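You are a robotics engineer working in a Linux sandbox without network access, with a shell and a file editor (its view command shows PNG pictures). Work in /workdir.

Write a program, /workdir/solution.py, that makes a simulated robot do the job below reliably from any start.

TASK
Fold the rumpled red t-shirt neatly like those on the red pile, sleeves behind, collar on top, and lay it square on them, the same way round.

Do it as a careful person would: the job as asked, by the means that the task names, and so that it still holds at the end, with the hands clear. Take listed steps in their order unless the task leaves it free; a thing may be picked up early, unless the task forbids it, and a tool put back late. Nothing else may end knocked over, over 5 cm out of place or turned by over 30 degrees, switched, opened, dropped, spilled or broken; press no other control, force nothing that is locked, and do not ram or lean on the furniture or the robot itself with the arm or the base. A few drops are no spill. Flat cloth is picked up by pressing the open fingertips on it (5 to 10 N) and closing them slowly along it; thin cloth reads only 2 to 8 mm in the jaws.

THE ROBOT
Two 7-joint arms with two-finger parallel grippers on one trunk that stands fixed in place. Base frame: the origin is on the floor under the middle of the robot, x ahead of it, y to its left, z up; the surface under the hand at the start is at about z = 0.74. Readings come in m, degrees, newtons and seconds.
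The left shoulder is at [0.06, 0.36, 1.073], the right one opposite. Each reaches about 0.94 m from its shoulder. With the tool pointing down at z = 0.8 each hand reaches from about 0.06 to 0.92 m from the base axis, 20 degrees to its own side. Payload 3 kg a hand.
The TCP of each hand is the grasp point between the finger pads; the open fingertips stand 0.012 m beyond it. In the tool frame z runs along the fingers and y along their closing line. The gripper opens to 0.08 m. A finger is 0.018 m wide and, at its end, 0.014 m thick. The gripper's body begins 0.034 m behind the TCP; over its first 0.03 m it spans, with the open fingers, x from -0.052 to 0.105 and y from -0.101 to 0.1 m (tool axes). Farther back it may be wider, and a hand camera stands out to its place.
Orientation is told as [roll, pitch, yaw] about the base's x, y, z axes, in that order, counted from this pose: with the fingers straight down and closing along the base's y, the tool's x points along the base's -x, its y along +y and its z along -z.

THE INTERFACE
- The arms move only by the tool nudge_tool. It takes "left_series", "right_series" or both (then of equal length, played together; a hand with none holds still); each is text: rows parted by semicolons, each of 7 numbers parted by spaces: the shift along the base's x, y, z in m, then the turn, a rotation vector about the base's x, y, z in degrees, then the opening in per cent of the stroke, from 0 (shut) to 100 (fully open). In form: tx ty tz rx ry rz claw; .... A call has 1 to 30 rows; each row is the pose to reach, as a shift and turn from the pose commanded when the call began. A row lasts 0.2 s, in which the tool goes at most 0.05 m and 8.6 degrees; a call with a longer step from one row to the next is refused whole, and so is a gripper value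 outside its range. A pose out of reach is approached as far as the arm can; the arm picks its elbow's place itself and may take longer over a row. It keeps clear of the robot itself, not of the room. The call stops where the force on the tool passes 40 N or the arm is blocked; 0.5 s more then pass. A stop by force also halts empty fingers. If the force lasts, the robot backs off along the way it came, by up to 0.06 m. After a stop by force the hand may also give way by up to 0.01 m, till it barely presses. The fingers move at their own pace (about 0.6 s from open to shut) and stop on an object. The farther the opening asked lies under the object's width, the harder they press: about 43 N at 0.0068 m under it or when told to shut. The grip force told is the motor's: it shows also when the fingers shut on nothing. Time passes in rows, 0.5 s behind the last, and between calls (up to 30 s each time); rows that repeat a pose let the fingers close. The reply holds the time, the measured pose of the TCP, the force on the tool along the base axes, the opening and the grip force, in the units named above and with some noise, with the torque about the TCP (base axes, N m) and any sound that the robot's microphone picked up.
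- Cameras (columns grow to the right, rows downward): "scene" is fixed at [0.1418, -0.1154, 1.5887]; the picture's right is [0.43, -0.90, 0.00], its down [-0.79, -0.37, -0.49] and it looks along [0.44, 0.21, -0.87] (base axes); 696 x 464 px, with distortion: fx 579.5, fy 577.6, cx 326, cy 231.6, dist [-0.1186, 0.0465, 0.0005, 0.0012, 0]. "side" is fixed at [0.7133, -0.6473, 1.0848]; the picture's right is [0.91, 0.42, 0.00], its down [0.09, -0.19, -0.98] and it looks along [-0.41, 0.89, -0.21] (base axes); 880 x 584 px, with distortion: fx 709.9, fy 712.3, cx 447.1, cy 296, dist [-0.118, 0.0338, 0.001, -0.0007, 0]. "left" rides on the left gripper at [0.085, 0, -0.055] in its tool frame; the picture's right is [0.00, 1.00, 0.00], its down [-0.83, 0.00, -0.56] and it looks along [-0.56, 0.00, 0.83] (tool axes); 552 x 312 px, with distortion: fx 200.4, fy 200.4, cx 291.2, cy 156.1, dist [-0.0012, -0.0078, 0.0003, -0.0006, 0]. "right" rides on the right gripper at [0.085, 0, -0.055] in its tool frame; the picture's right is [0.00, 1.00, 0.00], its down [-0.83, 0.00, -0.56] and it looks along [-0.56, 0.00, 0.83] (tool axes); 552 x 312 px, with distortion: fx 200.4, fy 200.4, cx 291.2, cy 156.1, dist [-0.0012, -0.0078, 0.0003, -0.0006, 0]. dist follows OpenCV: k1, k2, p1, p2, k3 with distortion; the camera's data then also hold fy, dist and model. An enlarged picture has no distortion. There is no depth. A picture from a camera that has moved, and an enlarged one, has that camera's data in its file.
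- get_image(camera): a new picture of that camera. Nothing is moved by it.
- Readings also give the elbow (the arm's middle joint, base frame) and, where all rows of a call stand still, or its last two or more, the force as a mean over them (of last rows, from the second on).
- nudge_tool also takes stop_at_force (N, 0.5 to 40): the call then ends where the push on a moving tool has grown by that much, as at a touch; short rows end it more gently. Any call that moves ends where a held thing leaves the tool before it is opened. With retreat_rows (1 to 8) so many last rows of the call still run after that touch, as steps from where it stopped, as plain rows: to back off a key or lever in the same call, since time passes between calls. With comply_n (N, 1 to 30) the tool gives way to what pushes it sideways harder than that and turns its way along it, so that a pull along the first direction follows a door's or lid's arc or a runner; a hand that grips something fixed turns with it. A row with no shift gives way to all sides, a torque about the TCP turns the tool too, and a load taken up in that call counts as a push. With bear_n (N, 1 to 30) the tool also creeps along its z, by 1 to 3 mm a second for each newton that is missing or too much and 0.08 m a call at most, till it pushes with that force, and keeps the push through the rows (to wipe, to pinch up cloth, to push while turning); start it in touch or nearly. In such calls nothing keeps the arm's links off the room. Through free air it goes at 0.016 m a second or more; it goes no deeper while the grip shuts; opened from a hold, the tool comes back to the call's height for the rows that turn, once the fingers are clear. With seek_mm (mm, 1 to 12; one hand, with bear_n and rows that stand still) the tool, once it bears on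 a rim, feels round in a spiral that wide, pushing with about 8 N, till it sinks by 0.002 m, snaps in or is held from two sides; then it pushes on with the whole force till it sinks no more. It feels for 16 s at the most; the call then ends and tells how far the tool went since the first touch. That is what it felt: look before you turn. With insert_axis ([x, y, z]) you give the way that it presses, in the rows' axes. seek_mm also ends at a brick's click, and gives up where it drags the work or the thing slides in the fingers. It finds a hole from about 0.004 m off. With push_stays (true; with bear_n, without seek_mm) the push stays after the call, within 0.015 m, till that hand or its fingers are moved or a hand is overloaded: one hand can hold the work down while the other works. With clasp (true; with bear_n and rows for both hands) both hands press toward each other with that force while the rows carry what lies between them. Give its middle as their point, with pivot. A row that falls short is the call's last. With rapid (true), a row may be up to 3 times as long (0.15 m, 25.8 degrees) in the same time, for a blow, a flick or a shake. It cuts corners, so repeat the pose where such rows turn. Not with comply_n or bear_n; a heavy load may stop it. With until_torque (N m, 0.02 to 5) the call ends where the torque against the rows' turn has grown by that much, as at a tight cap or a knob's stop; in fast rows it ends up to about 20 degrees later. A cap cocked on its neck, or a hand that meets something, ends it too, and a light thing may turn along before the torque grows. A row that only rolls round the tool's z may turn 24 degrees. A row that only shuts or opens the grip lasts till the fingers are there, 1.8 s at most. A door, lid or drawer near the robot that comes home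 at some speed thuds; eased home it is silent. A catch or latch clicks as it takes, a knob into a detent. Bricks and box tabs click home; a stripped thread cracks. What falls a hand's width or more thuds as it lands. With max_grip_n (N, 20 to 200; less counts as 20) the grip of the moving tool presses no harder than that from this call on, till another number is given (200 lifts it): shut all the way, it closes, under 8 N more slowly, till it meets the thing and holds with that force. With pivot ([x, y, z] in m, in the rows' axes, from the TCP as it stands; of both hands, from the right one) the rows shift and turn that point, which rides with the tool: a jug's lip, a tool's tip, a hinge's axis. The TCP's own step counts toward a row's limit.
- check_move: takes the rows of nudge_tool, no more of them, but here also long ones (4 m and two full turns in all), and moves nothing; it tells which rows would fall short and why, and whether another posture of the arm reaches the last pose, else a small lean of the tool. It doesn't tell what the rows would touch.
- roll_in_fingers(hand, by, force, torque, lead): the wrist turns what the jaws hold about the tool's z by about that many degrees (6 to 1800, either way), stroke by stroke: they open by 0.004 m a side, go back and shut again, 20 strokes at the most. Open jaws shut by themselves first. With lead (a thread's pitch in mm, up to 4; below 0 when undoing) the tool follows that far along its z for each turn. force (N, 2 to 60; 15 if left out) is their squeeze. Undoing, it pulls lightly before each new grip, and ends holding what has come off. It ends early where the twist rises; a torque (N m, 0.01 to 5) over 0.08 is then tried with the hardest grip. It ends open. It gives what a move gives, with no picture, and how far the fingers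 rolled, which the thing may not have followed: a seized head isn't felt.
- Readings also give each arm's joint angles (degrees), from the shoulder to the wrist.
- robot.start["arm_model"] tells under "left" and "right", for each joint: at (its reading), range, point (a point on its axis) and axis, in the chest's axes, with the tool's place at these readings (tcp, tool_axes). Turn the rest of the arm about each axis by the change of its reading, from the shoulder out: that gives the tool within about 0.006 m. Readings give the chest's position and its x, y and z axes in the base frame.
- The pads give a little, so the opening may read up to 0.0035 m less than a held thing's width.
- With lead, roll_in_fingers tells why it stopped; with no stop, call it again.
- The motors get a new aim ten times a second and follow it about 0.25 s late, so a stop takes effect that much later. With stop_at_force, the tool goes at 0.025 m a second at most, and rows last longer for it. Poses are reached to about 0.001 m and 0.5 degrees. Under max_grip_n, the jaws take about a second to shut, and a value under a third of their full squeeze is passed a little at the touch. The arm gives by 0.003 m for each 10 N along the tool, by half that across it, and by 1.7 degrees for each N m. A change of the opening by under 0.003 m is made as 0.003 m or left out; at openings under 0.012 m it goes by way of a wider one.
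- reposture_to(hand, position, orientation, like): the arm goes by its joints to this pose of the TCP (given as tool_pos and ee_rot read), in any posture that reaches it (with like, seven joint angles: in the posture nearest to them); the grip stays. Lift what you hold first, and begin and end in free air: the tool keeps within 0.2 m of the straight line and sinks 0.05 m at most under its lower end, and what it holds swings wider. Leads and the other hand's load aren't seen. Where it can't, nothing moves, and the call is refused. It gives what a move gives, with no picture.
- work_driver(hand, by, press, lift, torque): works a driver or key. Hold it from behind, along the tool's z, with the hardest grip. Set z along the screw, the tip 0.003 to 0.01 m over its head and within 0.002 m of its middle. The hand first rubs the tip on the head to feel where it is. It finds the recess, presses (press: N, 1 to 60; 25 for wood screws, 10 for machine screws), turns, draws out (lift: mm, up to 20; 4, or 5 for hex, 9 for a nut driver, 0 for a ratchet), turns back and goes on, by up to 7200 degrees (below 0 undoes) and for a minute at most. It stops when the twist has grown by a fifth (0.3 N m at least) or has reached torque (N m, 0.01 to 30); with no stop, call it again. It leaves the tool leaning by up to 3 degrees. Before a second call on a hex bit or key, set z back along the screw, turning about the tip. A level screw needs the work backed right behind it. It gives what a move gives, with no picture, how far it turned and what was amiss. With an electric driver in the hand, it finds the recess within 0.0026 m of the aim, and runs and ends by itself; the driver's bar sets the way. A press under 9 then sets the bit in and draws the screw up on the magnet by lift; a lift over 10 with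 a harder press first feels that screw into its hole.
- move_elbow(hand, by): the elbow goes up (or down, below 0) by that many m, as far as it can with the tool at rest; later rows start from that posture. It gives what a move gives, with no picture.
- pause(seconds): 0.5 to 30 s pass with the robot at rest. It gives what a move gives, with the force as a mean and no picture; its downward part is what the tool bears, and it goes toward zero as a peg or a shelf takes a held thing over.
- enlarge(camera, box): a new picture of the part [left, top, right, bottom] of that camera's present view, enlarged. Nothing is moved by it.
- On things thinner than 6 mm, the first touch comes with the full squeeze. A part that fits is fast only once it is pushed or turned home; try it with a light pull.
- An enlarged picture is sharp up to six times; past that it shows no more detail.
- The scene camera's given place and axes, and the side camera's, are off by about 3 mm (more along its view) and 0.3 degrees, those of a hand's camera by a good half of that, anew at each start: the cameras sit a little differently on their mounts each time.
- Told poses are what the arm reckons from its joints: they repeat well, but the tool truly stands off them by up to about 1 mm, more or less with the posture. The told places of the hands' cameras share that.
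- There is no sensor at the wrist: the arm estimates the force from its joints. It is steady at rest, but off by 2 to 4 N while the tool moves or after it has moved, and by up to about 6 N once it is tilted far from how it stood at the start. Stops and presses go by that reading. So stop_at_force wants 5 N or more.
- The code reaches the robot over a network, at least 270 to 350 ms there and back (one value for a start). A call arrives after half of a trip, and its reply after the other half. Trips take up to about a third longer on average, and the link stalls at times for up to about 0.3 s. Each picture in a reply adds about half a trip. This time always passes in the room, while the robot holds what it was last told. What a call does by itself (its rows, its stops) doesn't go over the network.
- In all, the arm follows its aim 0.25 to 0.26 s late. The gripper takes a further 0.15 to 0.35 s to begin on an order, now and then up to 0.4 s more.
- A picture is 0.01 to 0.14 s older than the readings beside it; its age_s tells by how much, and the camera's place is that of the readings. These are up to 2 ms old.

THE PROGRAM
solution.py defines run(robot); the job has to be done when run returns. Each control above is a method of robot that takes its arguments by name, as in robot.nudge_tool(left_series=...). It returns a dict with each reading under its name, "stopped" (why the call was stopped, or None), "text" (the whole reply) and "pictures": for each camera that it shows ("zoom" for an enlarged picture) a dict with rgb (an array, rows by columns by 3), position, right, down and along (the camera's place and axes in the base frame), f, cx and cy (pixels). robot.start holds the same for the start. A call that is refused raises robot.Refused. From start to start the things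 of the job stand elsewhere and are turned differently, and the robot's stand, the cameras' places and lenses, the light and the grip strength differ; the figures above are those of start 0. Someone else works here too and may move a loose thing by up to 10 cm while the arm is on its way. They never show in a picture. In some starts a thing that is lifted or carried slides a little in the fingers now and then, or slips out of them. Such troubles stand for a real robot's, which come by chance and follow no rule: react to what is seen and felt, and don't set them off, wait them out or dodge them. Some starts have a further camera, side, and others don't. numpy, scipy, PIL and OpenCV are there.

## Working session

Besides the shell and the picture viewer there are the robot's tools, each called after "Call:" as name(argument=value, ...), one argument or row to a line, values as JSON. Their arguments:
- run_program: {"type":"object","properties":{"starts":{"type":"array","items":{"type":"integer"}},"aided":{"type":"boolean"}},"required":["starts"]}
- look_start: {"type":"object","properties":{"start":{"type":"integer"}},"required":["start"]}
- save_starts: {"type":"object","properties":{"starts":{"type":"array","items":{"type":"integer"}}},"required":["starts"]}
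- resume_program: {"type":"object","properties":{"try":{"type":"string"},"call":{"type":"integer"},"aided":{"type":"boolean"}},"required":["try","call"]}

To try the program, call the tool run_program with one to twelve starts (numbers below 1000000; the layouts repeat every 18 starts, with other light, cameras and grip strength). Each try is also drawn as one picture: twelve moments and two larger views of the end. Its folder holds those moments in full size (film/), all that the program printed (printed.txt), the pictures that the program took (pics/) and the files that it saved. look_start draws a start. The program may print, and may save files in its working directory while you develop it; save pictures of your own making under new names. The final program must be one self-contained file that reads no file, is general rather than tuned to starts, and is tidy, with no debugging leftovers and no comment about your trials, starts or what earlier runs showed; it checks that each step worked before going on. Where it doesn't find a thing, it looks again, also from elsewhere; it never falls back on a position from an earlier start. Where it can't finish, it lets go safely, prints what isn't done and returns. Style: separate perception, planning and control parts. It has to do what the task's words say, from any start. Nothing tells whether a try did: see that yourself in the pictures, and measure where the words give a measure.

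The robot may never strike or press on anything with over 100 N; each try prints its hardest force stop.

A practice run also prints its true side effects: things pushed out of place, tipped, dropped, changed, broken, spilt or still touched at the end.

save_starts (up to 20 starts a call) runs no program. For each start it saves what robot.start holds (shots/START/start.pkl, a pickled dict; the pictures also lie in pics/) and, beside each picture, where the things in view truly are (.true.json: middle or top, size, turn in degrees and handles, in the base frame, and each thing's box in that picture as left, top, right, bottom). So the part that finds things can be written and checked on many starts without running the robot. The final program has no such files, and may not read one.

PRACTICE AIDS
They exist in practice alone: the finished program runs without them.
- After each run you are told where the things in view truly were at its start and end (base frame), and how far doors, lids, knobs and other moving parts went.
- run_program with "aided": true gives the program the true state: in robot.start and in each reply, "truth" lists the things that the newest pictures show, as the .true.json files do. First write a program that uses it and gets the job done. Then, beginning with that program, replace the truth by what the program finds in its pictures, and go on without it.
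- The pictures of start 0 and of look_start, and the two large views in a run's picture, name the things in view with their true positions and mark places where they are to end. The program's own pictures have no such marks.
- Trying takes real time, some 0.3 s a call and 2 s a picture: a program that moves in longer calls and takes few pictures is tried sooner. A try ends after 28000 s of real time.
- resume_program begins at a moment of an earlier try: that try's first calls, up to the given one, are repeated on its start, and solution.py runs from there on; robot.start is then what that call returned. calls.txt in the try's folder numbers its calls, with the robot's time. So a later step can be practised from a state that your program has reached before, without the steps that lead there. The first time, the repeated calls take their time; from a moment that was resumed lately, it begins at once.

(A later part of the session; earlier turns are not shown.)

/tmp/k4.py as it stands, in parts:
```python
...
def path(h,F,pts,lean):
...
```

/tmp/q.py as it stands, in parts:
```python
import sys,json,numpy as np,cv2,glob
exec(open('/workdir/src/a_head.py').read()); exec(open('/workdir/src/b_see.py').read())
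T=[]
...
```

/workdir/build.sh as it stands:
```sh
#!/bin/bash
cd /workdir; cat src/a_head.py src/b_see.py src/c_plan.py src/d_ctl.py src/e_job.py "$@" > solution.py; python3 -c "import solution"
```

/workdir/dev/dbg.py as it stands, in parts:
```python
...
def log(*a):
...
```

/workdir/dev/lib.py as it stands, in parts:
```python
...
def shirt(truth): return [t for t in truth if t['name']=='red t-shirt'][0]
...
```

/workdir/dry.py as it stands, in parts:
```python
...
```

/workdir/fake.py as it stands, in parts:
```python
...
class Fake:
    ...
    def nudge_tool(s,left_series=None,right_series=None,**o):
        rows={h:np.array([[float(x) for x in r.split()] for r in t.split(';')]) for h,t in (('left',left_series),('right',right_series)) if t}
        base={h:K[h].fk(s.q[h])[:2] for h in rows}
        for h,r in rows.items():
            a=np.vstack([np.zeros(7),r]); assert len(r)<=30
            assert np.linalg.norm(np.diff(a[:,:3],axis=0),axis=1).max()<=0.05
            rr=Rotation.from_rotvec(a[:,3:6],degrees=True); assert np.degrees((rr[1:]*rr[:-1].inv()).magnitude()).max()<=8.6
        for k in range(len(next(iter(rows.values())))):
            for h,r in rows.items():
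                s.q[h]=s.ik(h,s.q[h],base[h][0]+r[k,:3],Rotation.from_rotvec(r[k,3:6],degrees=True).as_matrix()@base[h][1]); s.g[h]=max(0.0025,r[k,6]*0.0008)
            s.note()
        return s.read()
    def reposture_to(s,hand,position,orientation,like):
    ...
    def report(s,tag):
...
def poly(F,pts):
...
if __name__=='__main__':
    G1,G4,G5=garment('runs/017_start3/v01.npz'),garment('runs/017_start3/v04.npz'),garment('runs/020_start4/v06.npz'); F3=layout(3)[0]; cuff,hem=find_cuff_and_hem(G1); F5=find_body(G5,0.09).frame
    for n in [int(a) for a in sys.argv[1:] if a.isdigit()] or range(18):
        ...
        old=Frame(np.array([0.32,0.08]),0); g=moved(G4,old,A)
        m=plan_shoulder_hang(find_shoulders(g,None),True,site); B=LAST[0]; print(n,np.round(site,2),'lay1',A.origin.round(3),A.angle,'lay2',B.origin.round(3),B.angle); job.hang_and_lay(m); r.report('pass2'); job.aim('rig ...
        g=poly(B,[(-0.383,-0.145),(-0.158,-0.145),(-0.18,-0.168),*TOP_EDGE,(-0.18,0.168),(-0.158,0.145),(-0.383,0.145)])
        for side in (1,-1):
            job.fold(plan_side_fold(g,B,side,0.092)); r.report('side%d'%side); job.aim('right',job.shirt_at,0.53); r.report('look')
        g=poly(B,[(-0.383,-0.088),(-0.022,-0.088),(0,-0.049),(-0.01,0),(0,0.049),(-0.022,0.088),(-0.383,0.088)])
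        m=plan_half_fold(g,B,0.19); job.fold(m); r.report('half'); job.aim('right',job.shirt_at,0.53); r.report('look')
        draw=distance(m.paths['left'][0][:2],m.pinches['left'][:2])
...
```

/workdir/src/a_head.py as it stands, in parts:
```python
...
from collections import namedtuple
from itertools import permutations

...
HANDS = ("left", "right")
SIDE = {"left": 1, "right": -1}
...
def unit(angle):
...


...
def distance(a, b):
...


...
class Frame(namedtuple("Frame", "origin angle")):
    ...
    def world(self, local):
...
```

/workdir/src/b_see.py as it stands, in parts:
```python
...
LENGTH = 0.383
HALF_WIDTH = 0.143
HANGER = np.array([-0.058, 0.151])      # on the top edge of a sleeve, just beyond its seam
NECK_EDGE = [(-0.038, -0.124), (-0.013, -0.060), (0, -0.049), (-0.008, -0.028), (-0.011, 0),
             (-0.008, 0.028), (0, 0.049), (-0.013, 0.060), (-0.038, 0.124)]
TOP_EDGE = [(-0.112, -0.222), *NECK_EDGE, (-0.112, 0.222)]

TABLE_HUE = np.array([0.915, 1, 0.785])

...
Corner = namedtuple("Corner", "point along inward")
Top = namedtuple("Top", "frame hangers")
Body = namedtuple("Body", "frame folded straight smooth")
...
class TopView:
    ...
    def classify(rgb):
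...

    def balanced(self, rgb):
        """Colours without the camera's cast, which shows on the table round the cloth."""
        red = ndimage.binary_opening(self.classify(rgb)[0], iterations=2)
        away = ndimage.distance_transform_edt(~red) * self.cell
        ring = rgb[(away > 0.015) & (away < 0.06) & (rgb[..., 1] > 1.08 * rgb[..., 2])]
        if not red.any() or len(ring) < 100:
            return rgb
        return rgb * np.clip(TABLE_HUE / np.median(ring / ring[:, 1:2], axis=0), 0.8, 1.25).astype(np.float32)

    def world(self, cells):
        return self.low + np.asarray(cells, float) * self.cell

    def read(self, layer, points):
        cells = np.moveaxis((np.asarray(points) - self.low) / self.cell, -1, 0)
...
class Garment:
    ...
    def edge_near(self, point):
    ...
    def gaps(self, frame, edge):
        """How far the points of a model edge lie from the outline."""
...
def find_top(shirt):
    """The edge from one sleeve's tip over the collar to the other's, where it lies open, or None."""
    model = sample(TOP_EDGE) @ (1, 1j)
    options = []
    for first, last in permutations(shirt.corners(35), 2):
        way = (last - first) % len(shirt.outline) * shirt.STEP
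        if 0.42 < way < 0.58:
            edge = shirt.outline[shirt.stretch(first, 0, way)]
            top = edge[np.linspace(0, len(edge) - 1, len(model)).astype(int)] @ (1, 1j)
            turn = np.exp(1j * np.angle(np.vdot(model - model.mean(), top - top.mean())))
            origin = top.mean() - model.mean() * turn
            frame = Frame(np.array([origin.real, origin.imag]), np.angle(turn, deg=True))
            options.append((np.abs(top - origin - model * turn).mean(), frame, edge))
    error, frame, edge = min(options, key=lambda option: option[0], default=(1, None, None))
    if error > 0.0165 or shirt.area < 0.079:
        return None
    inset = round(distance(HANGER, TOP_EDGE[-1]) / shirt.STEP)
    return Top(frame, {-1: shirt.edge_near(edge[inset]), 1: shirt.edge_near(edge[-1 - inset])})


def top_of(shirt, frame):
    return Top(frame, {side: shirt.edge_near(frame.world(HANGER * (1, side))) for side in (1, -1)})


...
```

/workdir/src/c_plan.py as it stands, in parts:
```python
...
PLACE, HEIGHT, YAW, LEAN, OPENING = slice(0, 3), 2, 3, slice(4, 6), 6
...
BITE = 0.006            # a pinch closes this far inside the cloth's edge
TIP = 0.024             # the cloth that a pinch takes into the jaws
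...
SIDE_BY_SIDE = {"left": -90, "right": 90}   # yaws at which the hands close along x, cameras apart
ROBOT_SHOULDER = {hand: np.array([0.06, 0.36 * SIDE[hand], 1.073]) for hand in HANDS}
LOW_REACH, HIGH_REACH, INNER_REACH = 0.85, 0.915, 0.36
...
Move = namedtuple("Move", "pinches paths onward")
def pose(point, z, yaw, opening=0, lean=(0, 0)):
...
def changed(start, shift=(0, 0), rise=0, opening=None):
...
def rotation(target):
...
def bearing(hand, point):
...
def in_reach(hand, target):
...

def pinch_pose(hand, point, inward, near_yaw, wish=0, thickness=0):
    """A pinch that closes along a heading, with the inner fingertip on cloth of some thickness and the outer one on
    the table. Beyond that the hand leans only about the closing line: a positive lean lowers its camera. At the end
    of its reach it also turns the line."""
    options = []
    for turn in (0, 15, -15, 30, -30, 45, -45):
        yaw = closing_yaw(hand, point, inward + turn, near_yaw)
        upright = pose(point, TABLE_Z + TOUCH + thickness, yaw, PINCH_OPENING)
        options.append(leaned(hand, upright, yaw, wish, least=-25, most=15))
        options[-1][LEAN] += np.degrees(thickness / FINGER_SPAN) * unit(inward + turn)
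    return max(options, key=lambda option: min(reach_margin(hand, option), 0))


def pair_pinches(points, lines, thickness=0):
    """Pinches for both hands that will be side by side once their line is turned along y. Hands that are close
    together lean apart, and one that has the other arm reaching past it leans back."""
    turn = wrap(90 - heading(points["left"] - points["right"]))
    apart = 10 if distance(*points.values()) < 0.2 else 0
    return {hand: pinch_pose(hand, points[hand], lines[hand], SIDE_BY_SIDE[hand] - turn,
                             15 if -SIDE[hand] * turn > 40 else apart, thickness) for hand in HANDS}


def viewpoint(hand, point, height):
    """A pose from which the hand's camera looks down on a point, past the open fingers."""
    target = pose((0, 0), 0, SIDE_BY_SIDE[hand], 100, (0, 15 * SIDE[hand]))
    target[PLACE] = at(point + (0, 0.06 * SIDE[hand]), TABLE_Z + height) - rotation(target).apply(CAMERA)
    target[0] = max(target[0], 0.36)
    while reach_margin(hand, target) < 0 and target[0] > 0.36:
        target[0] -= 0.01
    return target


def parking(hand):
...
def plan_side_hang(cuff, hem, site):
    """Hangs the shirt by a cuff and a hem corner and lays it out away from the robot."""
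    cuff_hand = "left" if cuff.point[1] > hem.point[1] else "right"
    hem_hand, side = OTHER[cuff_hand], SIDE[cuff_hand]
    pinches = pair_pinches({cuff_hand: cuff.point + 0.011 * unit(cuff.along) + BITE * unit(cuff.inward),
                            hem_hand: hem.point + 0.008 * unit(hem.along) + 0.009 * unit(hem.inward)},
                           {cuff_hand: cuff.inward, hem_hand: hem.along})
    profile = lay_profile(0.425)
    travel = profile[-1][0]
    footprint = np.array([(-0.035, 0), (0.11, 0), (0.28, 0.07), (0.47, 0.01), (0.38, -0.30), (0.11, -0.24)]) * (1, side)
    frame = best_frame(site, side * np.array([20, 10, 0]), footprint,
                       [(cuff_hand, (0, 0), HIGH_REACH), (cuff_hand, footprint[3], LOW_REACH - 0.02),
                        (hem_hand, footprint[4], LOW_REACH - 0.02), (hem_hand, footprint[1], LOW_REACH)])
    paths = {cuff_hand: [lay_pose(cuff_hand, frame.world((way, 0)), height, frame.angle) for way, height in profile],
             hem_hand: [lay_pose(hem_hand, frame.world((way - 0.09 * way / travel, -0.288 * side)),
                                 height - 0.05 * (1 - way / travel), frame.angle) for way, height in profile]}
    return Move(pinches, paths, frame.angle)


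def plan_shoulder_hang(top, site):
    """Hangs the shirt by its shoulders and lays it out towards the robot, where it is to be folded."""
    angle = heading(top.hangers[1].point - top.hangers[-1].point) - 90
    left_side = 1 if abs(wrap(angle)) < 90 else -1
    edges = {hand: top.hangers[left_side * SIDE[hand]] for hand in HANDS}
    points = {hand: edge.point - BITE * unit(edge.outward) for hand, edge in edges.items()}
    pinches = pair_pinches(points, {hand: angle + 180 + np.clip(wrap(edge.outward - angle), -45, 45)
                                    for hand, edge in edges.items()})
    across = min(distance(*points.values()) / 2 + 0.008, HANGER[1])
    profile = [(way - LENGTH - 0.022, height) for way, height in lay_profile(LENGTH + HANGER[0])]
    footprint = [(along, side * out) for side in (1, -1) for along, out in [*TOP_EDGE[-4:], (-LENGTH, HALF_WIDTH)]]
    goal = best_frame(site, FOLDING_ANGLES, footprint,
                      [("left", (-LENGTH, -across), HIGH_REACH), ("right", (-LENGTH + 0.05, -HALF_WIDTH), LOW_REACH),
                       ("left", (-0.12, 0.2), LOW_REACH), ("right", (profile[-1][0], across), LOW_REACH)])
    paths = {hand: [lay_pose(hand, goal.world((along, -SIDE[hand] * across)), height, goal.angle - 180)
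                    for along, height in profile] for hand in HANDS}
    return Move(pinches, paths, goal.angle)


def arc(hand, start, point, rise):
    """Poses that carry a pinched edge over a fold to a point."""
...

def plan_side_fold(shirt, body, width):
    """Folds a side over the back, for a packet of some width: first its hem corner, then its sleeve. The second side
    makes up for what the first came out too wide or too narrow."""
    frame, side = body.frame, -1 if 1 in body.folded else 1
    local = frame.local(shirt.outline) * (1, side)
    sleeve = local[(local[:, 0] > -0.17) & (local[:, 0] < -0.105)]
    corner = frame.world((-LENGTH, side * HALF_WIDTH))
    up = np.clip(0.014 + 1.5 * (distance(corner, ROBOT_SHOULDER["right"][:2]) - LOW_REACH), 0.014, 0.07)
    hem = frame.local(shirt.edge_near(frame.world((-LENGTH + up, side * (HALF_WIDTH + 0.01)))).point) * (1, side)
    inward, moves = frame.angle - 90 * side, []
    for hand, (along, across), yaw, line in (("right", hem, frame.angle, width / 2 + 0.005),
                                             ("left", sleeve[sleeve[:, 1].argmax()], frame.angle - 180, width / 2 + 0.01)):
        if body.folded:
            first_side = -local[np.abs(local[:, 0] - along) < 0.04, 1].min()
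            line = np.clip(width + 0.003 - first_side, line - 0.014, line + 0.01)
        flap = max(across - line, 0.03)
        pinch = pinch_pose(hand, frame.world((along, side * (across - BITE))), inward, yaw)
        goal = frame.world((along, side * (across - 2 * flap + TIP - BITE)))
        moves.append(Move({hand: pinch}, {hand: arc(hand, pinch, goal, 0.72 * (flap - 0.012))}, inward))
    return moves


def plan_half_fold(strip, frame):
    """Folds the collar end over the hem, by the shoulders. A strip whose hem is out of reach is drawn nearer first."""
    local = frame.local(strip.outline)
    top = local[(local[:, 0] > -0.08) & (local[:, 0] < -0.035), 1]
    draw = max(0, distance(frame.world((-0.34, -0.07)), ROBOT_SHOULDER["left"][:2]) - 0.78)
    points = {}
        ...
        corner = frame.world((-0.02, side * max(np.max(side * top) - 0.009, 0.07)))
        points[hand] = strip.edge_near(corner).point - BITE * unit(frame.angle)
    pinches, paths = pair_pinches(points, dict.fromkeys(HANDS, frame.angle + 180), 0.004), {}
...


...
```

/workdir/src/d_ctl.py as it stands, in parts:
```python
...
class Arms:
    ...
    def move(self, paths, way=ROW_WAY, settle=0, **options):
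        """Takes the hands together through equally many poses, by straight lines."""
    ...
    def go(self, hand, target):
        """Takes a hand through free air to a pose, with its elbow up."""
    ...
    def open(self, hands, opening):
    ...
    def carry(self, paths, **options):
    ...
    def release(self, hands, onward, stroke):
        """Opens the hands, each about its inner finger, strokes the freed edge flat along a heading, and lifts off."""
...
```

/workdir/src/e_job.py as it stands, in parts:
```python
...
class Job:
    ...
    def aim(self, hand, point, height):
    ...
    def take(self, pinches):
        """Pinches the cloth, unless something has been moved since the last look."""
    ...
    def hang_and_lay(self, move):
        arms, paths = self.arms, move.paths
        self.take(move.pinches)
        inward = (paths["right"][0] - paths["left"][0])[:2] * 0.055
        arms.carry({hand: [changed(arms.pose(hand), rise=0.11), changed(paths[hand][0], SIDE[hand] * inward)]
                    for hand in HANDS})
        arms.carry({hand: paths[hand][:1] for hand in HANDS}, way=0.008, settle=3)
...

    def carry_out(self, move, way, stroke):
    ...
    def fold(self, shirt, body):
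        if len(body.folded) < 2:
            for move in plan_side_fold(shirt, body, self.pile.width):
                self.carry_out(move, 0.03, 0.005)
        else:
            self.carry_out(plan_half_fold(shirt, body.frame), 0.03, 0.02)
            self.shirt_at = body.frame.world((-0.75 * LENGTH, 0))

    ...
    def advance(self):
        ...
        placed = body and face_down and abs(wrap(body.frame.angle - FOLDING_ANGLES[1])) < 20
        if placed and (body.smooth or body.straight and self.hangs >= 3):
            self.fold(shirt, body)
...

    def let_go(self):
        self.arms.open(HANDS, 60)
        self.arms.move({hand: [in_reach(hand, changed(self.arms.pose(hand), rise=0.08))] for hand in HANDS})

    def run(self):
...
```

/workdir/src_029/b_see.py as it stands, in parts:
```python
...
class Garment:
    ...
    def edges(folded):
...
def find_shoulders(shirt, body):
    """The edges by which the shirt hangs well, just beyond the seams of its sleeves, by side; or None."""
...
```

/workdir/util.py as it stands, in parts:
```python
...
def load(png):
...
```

View /workdir/view/a.png

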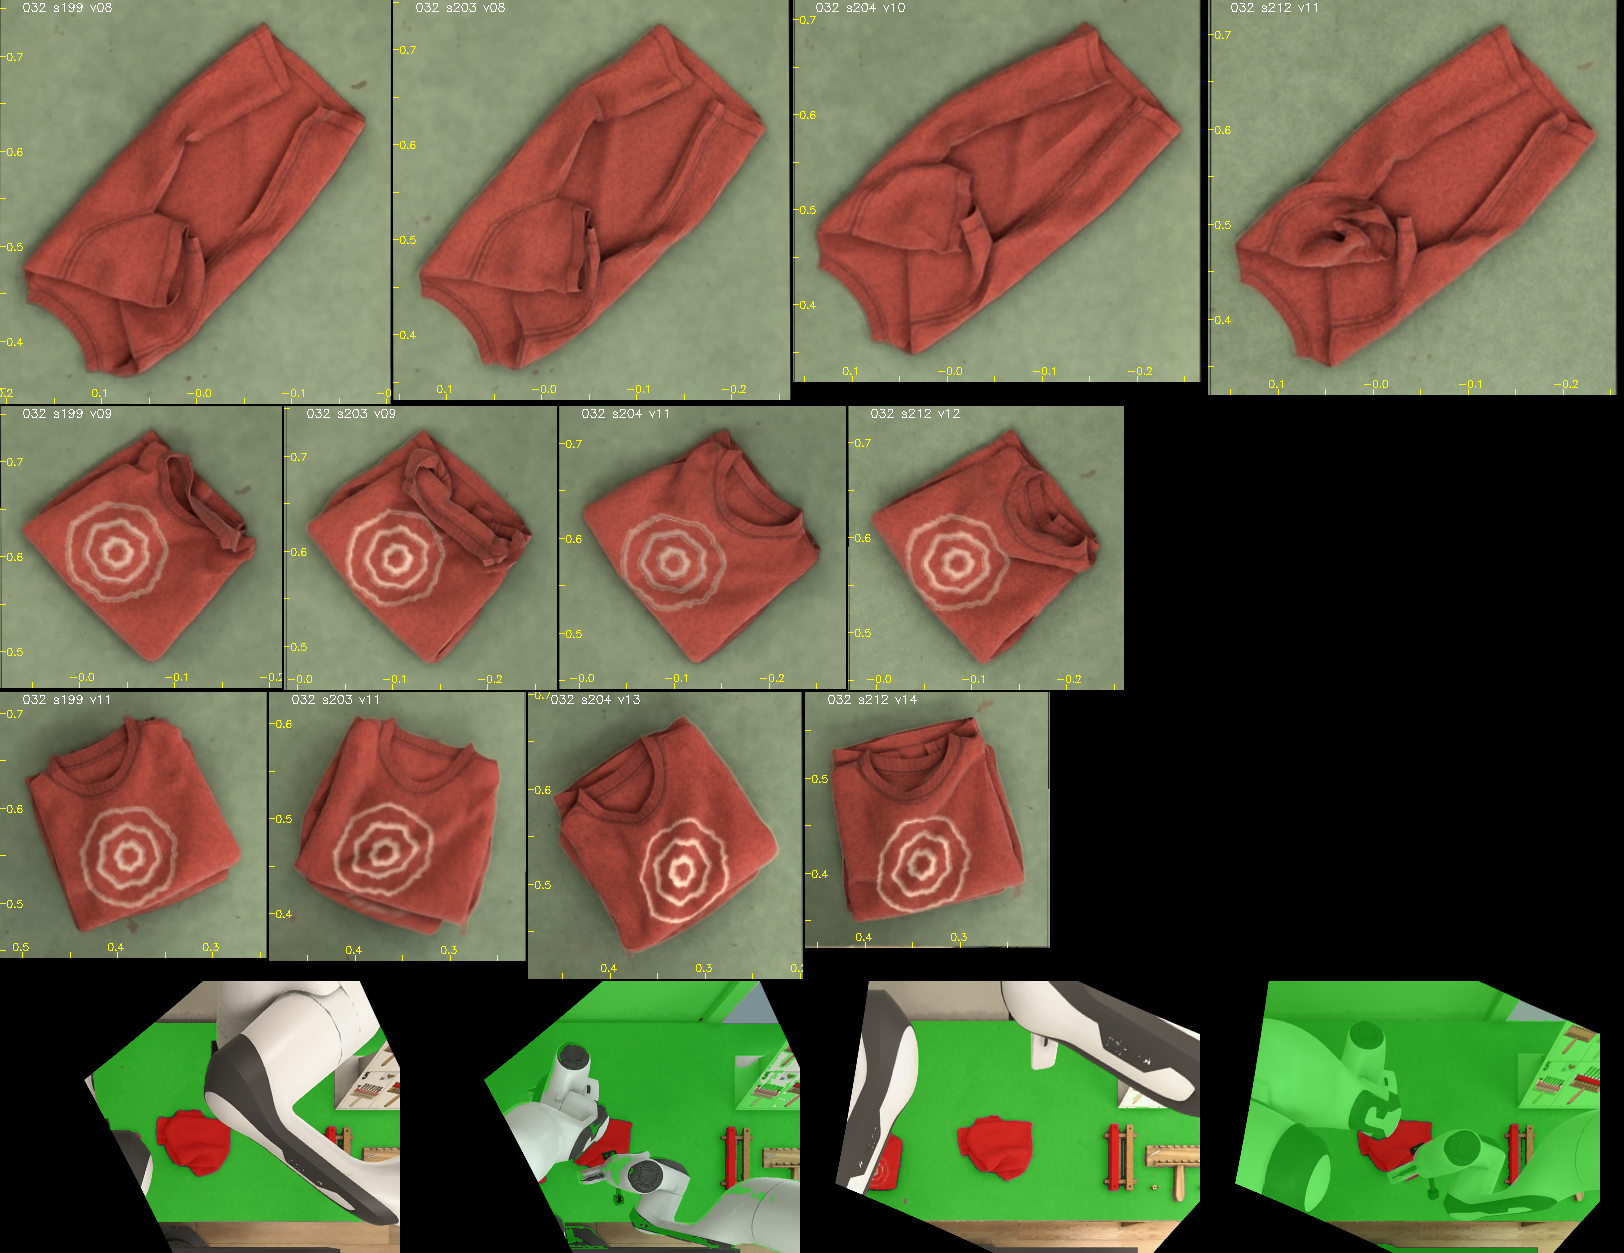

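```bash
cd /workdir && python3 - <<'E'
import re
p='src/b_see.py'; s=open(p).read()
a=s.index('    def balanced'); b=s.index('    def world(self, cells)')
s=s[:a]+'''    def balanced(self, rgb):
        """Colours without the camera's cast, judged roughly by the cloth and then closely by the table."""
        chosen = ndimage.binary_opening(self.classify(rgb)[0], iterations=2)
        hue = np.log(cv2.GaussianBlur(rgb, (0, 0), 1.0) + 1)
        hue -= hue[..., 1:2].copy()
        cast = np.zeros(3)
        for usual in CLOTH_HUE, TABLE_HUE:
            if chosen.sum() > 100:
                cast = np.clip(np.median(hue[chosen], axis=0) - usual, -0.25, 0.25)
            chosen = np.all(np.abs(hue - cast - TABLE_HUE) < (0.15, 1, 0.05), axis=-1)
        return rgb * np.exp(-cast).astype(np.float32)

'''+s[b:]
s=s.replace('TABLE_HUE = np.array([0.915, 1, 0.785])','''# The logarithms of red, green and blue over green, in white light.
CLOTH_HUE, TABLE_HUE = np.array([0.78, 0, -0.17]), np.array([-0.09, 0, -0.24])''')
s=s.replace('''HANGER = np.array([-0.058, 0.151])      # on the top edge of a sleeve, just beyond its seam
''','''# Where the shirt is held to hang: by the sleeves these stay spread, by the shoulders a pleat under the collar opens.
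SLEEVE_HANGER, SHOULDER_HANGER = np.array([-0.058, 0.151]), np.array([-0.031, 0.107])
''')
s=s.replace('Top = namedtuple("Top", "frame hangers")','Top = namedtuple("Top", "frame hanger edges")')
s=s.replace('distance(HANGER, TOP_EDGE[-1])','distance(SLEEVE_HANGER, TOP_EDGE[-1])').replace('return Top(frame, {-1:','return Top(frame, SLEEVE_HANGER, {-1:')
s=s.replace('''    return Top(frame, {side: shirt.edge_near(frame.world(HANGER * (1, side))) for side in (1, -1)})''','''    """The top edge of a shirt whose frame is known."""
    hanger = SLEEVE_HANGER if shirt.gaps(frame, NECK_EDGE).mean() < 0.007 else SHOULDER_HANGER
    return Top(frame, hanger, {side: shirt.edge_near(frame.world(hanger * (1, side))) for side in (1, -1)})''')
open(p,'w').write(s)

p='src/c_plan.py'; s=open(p).read()
s=s.replace('top.hangers','top.edges').replace('HANGER[1]','top.hanger[1]').replace('HANGER[0]','top.hanger[0]')
s=s.replace('points = {hand: edge.point - BITE * unit(edge.outward) for hand, edge in edges.items()}','points = {hand: on_table(edge.point - BITE * unit(edge.outward), site) for hand, edge in edges.items()}')
s=s.replace('''    pinches = pair_pinches({cuff_hand: cuff.point + 0.011 * unit(cuff.along) + BITE * unit(cuff.inward),
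                            hem_hand: hem.point + 0.008 * unit(hem.along) + 0.009 * unit(hem.inward)},
                           {cuff_hand: cuff.inward, hem_hand: hem.along})''','''    points = {cuff_hand: on_table(cuff.point + 0.011 * unit(cuff.along) + BITE * unit(cuff.inward), site),
              hem_hand: on_table(hem.point + 0.008 * unit(hem.along) + 0.009 * unit(hem.inward), site)}
    pinches = pair_pinches(points, {cuff_hand: cuff.inward, hem_hand: hem.along})''')
s=s.replace('''def pinch_pose(''','''def on_table(point, site):
    """The nearest point at which the fingers have the table under them."""
    return np.array([max(point[0], site.near + 0.004), point[1]])


def pinch_pose(''')
a=s.index('def plan_side_fold'); b=s.index('def plan_half_fold')
s=s[:a]+'''def room(point, right):
    """How far a point lies to the left of the right arm, and that direction."""
    aside = unit(bearing("right", right) + 90)
    return (point - ROBOT_SHOULDER["right"])[:2] @ aside, aside


def give_room(left, right):
    """The left hand's pose, leaned away from the right forearm where that reaches closely past it."""
    gap, aside = room(left[PLACE] + rotation(left).apply([0, 0, 0.25]), right)
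    lean = np.clip(np.degrees((0.19 - gap) / 0.25), 0, 18)
    return pose(left, left[HEIGHT], left[YAW], left[OPENING], left[LEAN] - lean * aside)


def plan_side_fold(shirt, body, width, site):
    """Folds a side over the back by its sleeve and its hem corner, for a packet of some width. The second side makes
    up for what the first came out too wide or too narrow. Where the right arm is in its way, the left hand waits."""
    frame, side = body.frame, -1 if 1 in body.folded else 1
    local = frame.local(shirt.outline) * (1, side)
    sleeve = local[(local[:, 0] > -0.17) & (local[:, 0] < -0.105)]
    corner = frame.world((-LENGTH, side * HALF_WIDTH))
    up = np.clip(0.014 + 1.5 * (distance(corner, ROBOT_SHOULDER["right"][:2]) - LOW_REACH), 0.014, 0.07)
    hem = frame.local(shirt.edge_near(frame.world((-LENGTH + up, side * (HALF_WIDTH + 0.01)))).point) * (1, side)
    inward, pinches, paths = frame.angle - 90 * side, {}, {}
    for hand, edge, yaw, wish, line in (("left", sleeve[sleeve[:, 1].argmax()], frame.angle - 180, 15, width / 2 + 0.012),
                                        ("right", hem, frame.angle, 0, width / 2 + 0.005)):
        point = on_table(frame.world((edge - (0, BITE)) * (1, side)), site)
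        along, across = frame.local(point) * (1, side) + (0, BITE)
        if body.folded:
            first_side = -local[np.abs(local[:, 0] - along) < 0.04, 1].min()
            line = np.clip(width + 0.003 - first_side, line - 0.016, line + 0.008)
        flap = max(across - line, 0.03)
        pinches[hand] = pinch_pose(hand, point, inward, yaw, wish)
        goal = frame.world((along, side * (across - 2 * flap + TIP - BITE)))
        paths[hand] = arc(hand, pinches[hand], goal, 0.72 * (flap - 0.012))
    left, right = paths["left"], paths["right"]
    if room(left[-1][PLACE], right[-1])[0] > 0.15:
        paths["left"] = [give_room(*poses) for poses in zip(left, right)]
    else:
        paths["left"] = [*np.linspace(changed(pinches["left"], opening=0), left[1], len(right) + 1)[1:], *left[2:]]
    return Move(pinches, paths, inward)


'''+s[b:]
s=s.replace('def plan_half_fold(strip, frame):','def plan_half_fold(strip, frame, site):').replace('points[hand] = strip.edge_near(corner).point - BITE * unit(frame.angle)','points[hand] = on_table(strip.edge_near(corner).point - BITE * unit(frame.angle), site)')
open(p,'w').write(s)

p='src/e_job.py'; s=open(p).read()
s=s.replace('''        self.take(move.pinches)
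        self.arms.carry(move.paths, way=way)
        self.arms.release(move.paths, move.onward, stroke)
''','''        """Takes the cloth along the paths and lets it go. A hand that is done first makes way for the other."""
        self.take(move.pinches)
        paths = move.paths
        while paths:
            count = min(map(len, paths.values()))
            self.arms.carry({hand: path[:count] for hand, path in paths.items()}, way=way)
            done = [hand for hand in paths if len(paths[hand]) == count]
            self.arms.release(done, move.onward, stroke)
            paths = {hand: path[count:] for hand, path in paths.items() if hand not in done}
            if paths:
                self.arms.go(done[0], parking(done[0]))
''')
s=s.replace('''            for move in plan_side_fold(shirt, body, self.pile.width):
                self.carry_out(move, 0.03, 0.005)
''','''            self.carry_out(plan_side_fold(shirt, body, self.pile.width, self.site), 0.03, 0.005)
''').replace('plan_half_fold(shirt, body.frame), 0.03, 0.02)','plan_half_fold(shirt, body.frame, self.site), 0.03, 0.005)')
s=s.replace('self.hangs >= 3','self.hangs >= 4')
s=s.replace('''        self.arms.open(HANDS, 60)
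        self.arms.move({hand: [in_reach(hand, changed(self.arms.pose(hand), rise=0.08))] for hand in HANDS})
''','''        """Opens the hands just above where they are, and takes them up and apart."""
        for hand in HANDS:
            for shift, rise, opening in ((0, 0.01, None), (0, 0, 60), (0.03, 0.1, 60)):
                target = changed(self.arms.pose(hand), (0, shift * SIDE[hand]), rise, opening)
                with suppress(Trouble):
                    self.arms.move({hand: [in_reach(hand, target)]})
''')
open(p,'w').write(s)
p='src/a_head.py'; s=open(p).read()
s=s.replace('from itertools','from contextlib import suppress\nfrom itertools')
open(p,'w').write(s)
s=open('fake.py').read()
s=s.replace("plan_shoulder_hang(find_shoulders(g,None),True,site)","plan_shoulder_hang(find_top(g),site)").replace("job.fold(plan_side_fold(g,B,side,0.092));","m=plan_side_fold(g,Body(B,() if side==1 else (1,),1,1),0.169,site); print('   room %.3f'%room(m.paths['left'][-1][:3],m.paths['right'][-1])[0],len(m.paths['left'])) if side<0 else 0; job.carry_out(m,0.03,0.005);").replace("m=plan_half_fold(g,B,0.19); job.fold(m);","m=plan_half_fold(g,B,site); job.carry_out(m,0.03,0.005);")
s=s.replace("        for side in (1,-1):\n            m=","        for side in (1,-1):\n            if side<0: g=poly(B,[(-0.383,-0.145),(-0.158,-0.145),(-0.18,-0.168),*TOP_EDGE[:8],(-0.02,0.08),(-0.383,0.08)])\n            m=")
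s=s.replace("""        g=poly(B,[(-0.383,-0.145),(-0.158,-0.145),(-0.18,-0.168),*TOP_EDGE,(-0.18,0.168),(-0.158,0.145),(-0.383,0.145)])
""","""        g=poly(B,[(-0.383,-0.145),(-0.158,-0.145),(-0.18,-0.168),*TOP_EDGE,(-0.18,0.168),(-0.158,0.145),(-0.383,0.145)])
        for hg in (SHOULDER_HANGER,SLEEVE_HANGER):
            job.hang_and_lay(plan_shoulder_hang(Top(B,hg,{k:g.edge_near(B.world(hg*(1,k))) for k in (1,-1)}),site)); r.report('rehang'); job.aim('right',job.shirt_at,0.53); r.report('look')
""")
open('fake.py','w').write(s)
E
./build.sh dev/dbg.py; sed -i "s/a=np.hstack(T).*/cv2.imwrite('view\/b.png',np.hstack(T)[...,::-1]);sys.exit()/" /tmp/q.py; python3 /tmp/q.py; python3 /tmp/q2.py; python3 -c "
import cv2,numpy as np
a=np.vstack([cv2.imread('/workdir/view/a.png'),cv2.imread('/workdir/view/b.png')]); cv2.imwrite('/workdir/view/a.png',cv2.resize(a,None,fx=.6,fy=.6,interpolation=cv2.INTER_AREA))"; python3 fake.py 2>&1 | grep -v 'low 0.01[01]' | cut -c1-100
```

```text
Traceback (most recent call last):
  File "/workdir/fake.py", line 70, in <module>
    G1,G4,G5=garment('runs/017_start3/v01.npz'),garment('runs/017_start3/v04.npz'),garment('runs/020
                                                                                                    
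NameError: name 'find_body' is not defined. Did you mean: 'find_top'?
```

View /workdir/view/a.png

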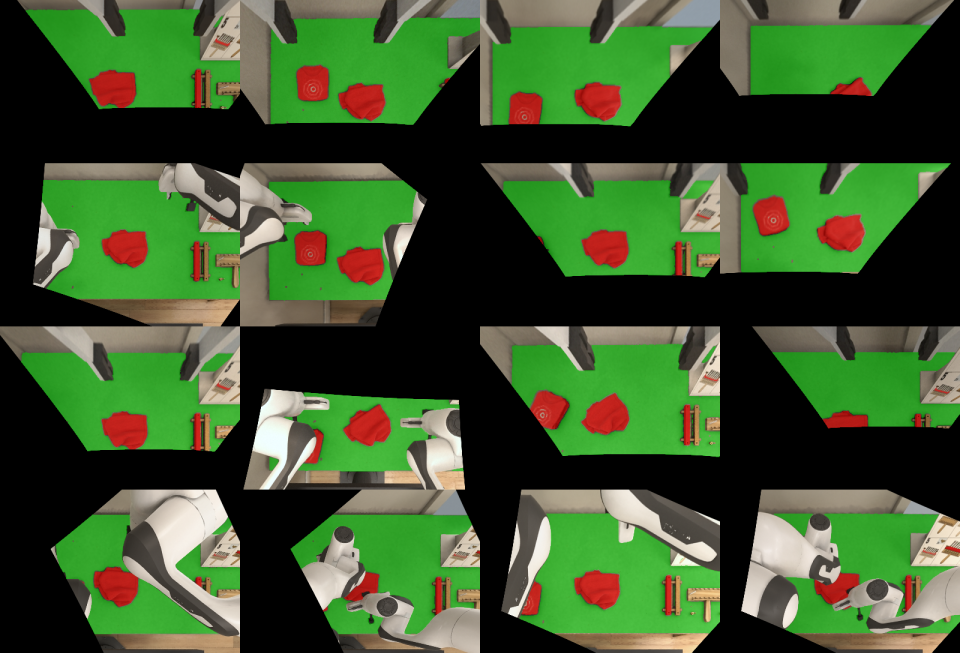

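```bash
cd /workdir && grep -H 'find_site' runs/032_*/log.txt | sed 's/.*start//;s/.log.txt:> find_site//' | tr '\n' ' '; sed -i 's/; F5=find_body(G5,0.09).frame//' fake.py; python3 fake.py 2>&1 | grep -v 'low 0.01[01]' | cut -c1-100
```

```text
199 S[0.3125 1.0 -0.4375 0.2908] 201 S[0.2550 0.9500 -0.4275 0.3028] 203 S[0.3075 1.0 -0.4350 0.2476] 204 S[0.2600 0.9525 -0.4300 0.2501] 205 S[0.4575 1.1 -0.4300 0.3027] 206 S[0.2575 0.9525 -0.4250 0.2025] 207 S[0.3575 1.1 -0.3275 0.3300] 208 S[0.3600 1.1 -0.4300 0.3009] 210 S[0.2600 0.9500 -0.3775 0.3360] 211 S[0.3100 1.0 -0.4275 0.2828] 212 S[0.3075 1.0 -0.4700 0.2575] 213 S[0.2575 0.9525 -0.4675 0.2103] 0 [ 0.31  1.   -0.4   0.18] lay1 [ 0.36 -0.06] 20 lay2 [0.405 0.035] 135
   room 0.184 8
1 [ 0.31  1.   -0.4   0.27] lay1 [ 0.36  -0.025] 20 lay2 [0.405 0.12 ] 135
   room 0.206 8
2 [ 0.31  1.   -0.4   0.17] lay1 [ 0.36  -0.075] 20 lay2 [0.405 0.03 ] 135
  !rehang  gap 0.126 WF ey 0.37 ty 0.43 err 0.001 lim -67 r6 low 0.024
  !look    gap 0.144 FF ey 0.38 ty 0.43 err 0.000 lim -18 r6 low 0.101
   room 0.183 8
3 [ 0.26  0.96 -0.4   0.3 ] lay1 [ 0.35  -0.025] 20 lay2 [0.395 0.15 ] 135
   room 0.213 8
4 [ 0.26  0.96 -0.37  0.22] lay1 [ 0.35  -0.025] 20 lay2 [0.395 0.07 ] 135
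   room 0.195 8
5 [ 0.31  1.   -0.4   0.24] lay1 [ 0.36  -0.025] 20 lay2 [0.405 0.09 ] 135
   room 0.199 8
6 [ 0.26  0.96 -0.4   0.23] lay1 [ 0.35  -0.025] 20 lay2 [0.395 0.08 ] 135
   room 0.197 8
7 [ 0.46  1.16 -0.4   0.29] lay1 [ 0.415 -0.05 ] 20 lay2 [0.475 0.04 ] 149
  !side1   gap 0.179 WF ey 0.38 ty 0.43 err 0.000 lim 34 l4 low 0.024
   room 0.122 14
  !transfer gap 0.420 WF ey 0.40 ty 0.54 err 0.000 lim 21 l7 low 0.012
8 [ 0.26  0.96 -0.4   0.18] lay1 [ 0.35 -0.06] 20 lay2 [0.395 0.035] 135
  !rehang  gap 0.125 WF ey 0.37 ty 0.43 err 0.002 lim -65 r6 low 0.024
  !look    gap 0.147 FF ey 0.38 ty 0.43 err 0.000 lim -17 r6 low 0.100
   room 0.185 8
  !pass1   gap 0.223 HH ey 0.37 ty 0.43 err 0.000 lim 26 r2 low 0.012
9 [ 0.36  1.06 -0.32  0.31] lay1 [ 0.41 -0.03] 20 lay2 [0.455 0.16 ] 135
   room 0.210 8
  !pass1   gap 0.215 HH ey 0.37 ty 0.43 err 0.000 lim 27 r2 low 0.012
10 [ 0.36  1.06 -0.4   0.3 ] lay1 [ 0.41 -0.03] 20 lay2 [0.455 0.15 ] 135
   room 0.208 8
11 [ 0.26  0.96 -0.4   0.26] lay1 [ 0.35  -0.025] 20 lay2 [0.395 0.11 ] 135
   room 0.205 8
12 [ 0.26  0.96 -0.37  0.33] lay1 [ 0.35  -0.025] 20 lay2 [0.395 0.17 ] 135
   room 0.218 8
  !half    gap 0.182 FH ey 0.37 ty 0.43 err 0.000 lim 25 l4 low 0.019
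13 [ 0.31  1.   -0.4   0.27] lay1 [ 0.36  -0.025] 20 lay2 [0.405 0.115] 135
   room 0.205 8
14 [ 0.31  1.   -0.4   0.24] lay1 [ 0.36  -0.025] 20 lay2 [0.405 0.09 ] 135
   room 0.199 8
15 [ 0.26  0.96 -0.4   0.21] lay1 [ 0.35  -0.035] 20 lay2 [0.395 0.055] 135
   room 0.191 8
16 [ 0.31  1.   -0.4   0.11] lay1 [ 0.36 -0.13] 20 lay2 [0.415 0.   ] 135
   room 0.174 8
17 [ 0.36  1.06 -0.4   0.19] lay1 [ 0.41 -0.05] 20 lay2 [0.455 0.04 ] 135
   room 0.182 8
```

```bash
cd /workdir && sed -i 's/site.near + 0.004/site.near + 0.01/' src/c_plan.py && sed 's/        return s.read()$/        print(np.round(s.q["right"]).astype(int),np.round(s.read()["right_tool_pos"],3),np.round(s.read()["right_ee_rot"])); return s.read()/' fake.py > /tmp/fk2.py && python3 /tmp/fk2.py -v 2 | grep -B14 -m1 '!rehang'; python3 -c "
import pickle; print(pickle.load(open('/workdir/shots/0/start.pkl','rb'))['arm_model']['right']['range'])"
```

```text
   pass2   gap 0.265 HH ey 0.37 ty 0.43 err 0.000 lim 12 r4 low 0.024
[ 32  -2  14 162   1  20   0] [ 0.317 -0.096  0.852] [ 0. -0. 45.]
[ 28   4   1  94 -13  89 -60] [ 0.573 -0.13   1.195] [-0. 15. 90.]
[ 28   4   1  94 -13  89 -60] [ 0.573 -0.13   1.195] [-0. 15. 90.]
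   look    gap 0.283 FW ey 0.38 ty 0.43 err 0.000 lim 12 r4 low 0.146
[ 36   5  15 158  47   3 -61] [ 0.357 -0.071  0.848] [ -0. -15.  66.]
[ 36   5  15 158  47   3 -61] [ 0.357 -0.071  0.848] [ -0. -15.  66.]
[ 36   5  15 158  47   3 -61] [ 0.357 -0.071  0.848] [ -0. -15.  66.]
[ -2  41  53 146  72 -27 -99] [ 0.357 -0.071  0.758] [ -0. -15.  66.]
[ -2  41  53 146  72 -27 -99] [ 0.357 -0.071  0.758] [ -0. -15.  66.]
[ -24   56   76   53  125 -100 -197] [ 0.624 -0.324  1.137] [-0.  0. 45.]
[ -28   55   77   59  127  -98 -196] [ 0.616 -0.332  1.137] [-0.  0. 45.]
[   2   52   54  125  111  -43 -120] [ 0.36  -0.076  0.762] [-0.  0. 45.]
[  -2   46   67  125  122  -51 -123] [ 0.329 -0.046  0.852] [-0.  0. 45.]
  !rehang  gap 0.126 WF ey 0.37 ty 0.43 err 0.001 lim -67 r6 low 0.024
[[-164.0, 164.0], [-99.0, 99.0], [-164.0, 164.0], [6.0, 174.0], [-164.0, 164.0], [-33.0, 179.0], [-209.0, 119.0]]
```

```bash
cd /workdir && python3 - <<'E'
p='src/c_plan.py'; s=open(p).read()
old=s[s.index('    apart = 10 if distance'):s.index('def viewpoint')]
s=s.replace(old,'''    span = distance(*points.values())
    apart, passing = 10 if span < 0.2 else 0, 40 if span < 0.27 else 52
    return {hand: pinch_pose(hand, points[hand], lines[hand], SIDE_BY_SIDE[hand] - turn,
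                             15 if -SIDE[hand] * turn > passing else apart, thickness) for hand in HANDS}


''')
open(p,'w').write(s)
E
python3 fake.py 2 8 16 12 7 0 2>&1 | grep -v 'low 0.01[01]' | grep -v room | cut -c1-100; ./build.sh dev/dbg.py; python3 dry.py 029_start17 17 | tail -4
```

```text
2 [ 0.31  1.   -0.4   0.17] lay1 [ 0.36  -0.075] 20 lay2 [0.405 0.03 ] 135
  !rehang  gap 0.126 WF ey 0.37 ty 0.43 err 0.001 lim -67 r6 low 0.024
  !look    gap 0.144 FF ey 0.38 ty 0.43 err 0.000 lim -18 r6 low 0.101
8 [ 0.26  0.96 -0.4   0.18] lay1 [ 0.35 -0.06] 20 lay2 [0.395 0.035] 135
  !rehang  gap 0.125 WF ey 0.37 ty 0.43 err 0.002 lim -65 r6 low 0.024
  !look    gap 0.147 FF ey 0.38 ty 0.43 err 0.000 lim -17 r6 low 0.100
16 [ 0.31  1.   -0.4   0.11] lay1 [ 0.36 -0.13] 20 lay2 [0.415 0.   ] 135
12 [ 0.26  0.96 -0.37  0.33] lay1 [ 0.35  -0.025] 20 lay2 [0.395 0.17 ] 135
  !half    gap 0.182 FH ey 0.37 ty 0.43 err 0.000 lim 25 l4 low 0.019
7 [ 0.46  1.16 -0.4   0.29] lay1 [ 0.415 -0.05 ] 20 lay2 [0.475 0.04 ] 149
  !side1   gap 0.176 WF ey 0.38 ty 0.43 err 0.000 lim 34 l4 low 0.024
  !transfer gap 0.420 WF ey 0.40 ty 0.54 err 0.000 lim 21 l7 low 0.012
0 [ 0.31  1.   -0.4   0.18] lay1 [ 0.36 -0.06] 20 lay2 [0.405 0.035] 135
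> measure_packet P[F[(0.534 -0.052) -45.9] 0.1830 0.1748 0.0029]
> measure_packet P[F[(0.430 0.335) -20.9] 0.1876 0.1684 0.0016]
> plan_transfer M[{l:(0.591 -0.006 0.767 44.118 7.479 -7.713 42.000)} {l:l[(0.591 -0.006 0.767 44.118 7.479 -7
> measure_packet P[F[(0.430 0.335) -20.9] 0.1876 0.1684 0.0016]
```

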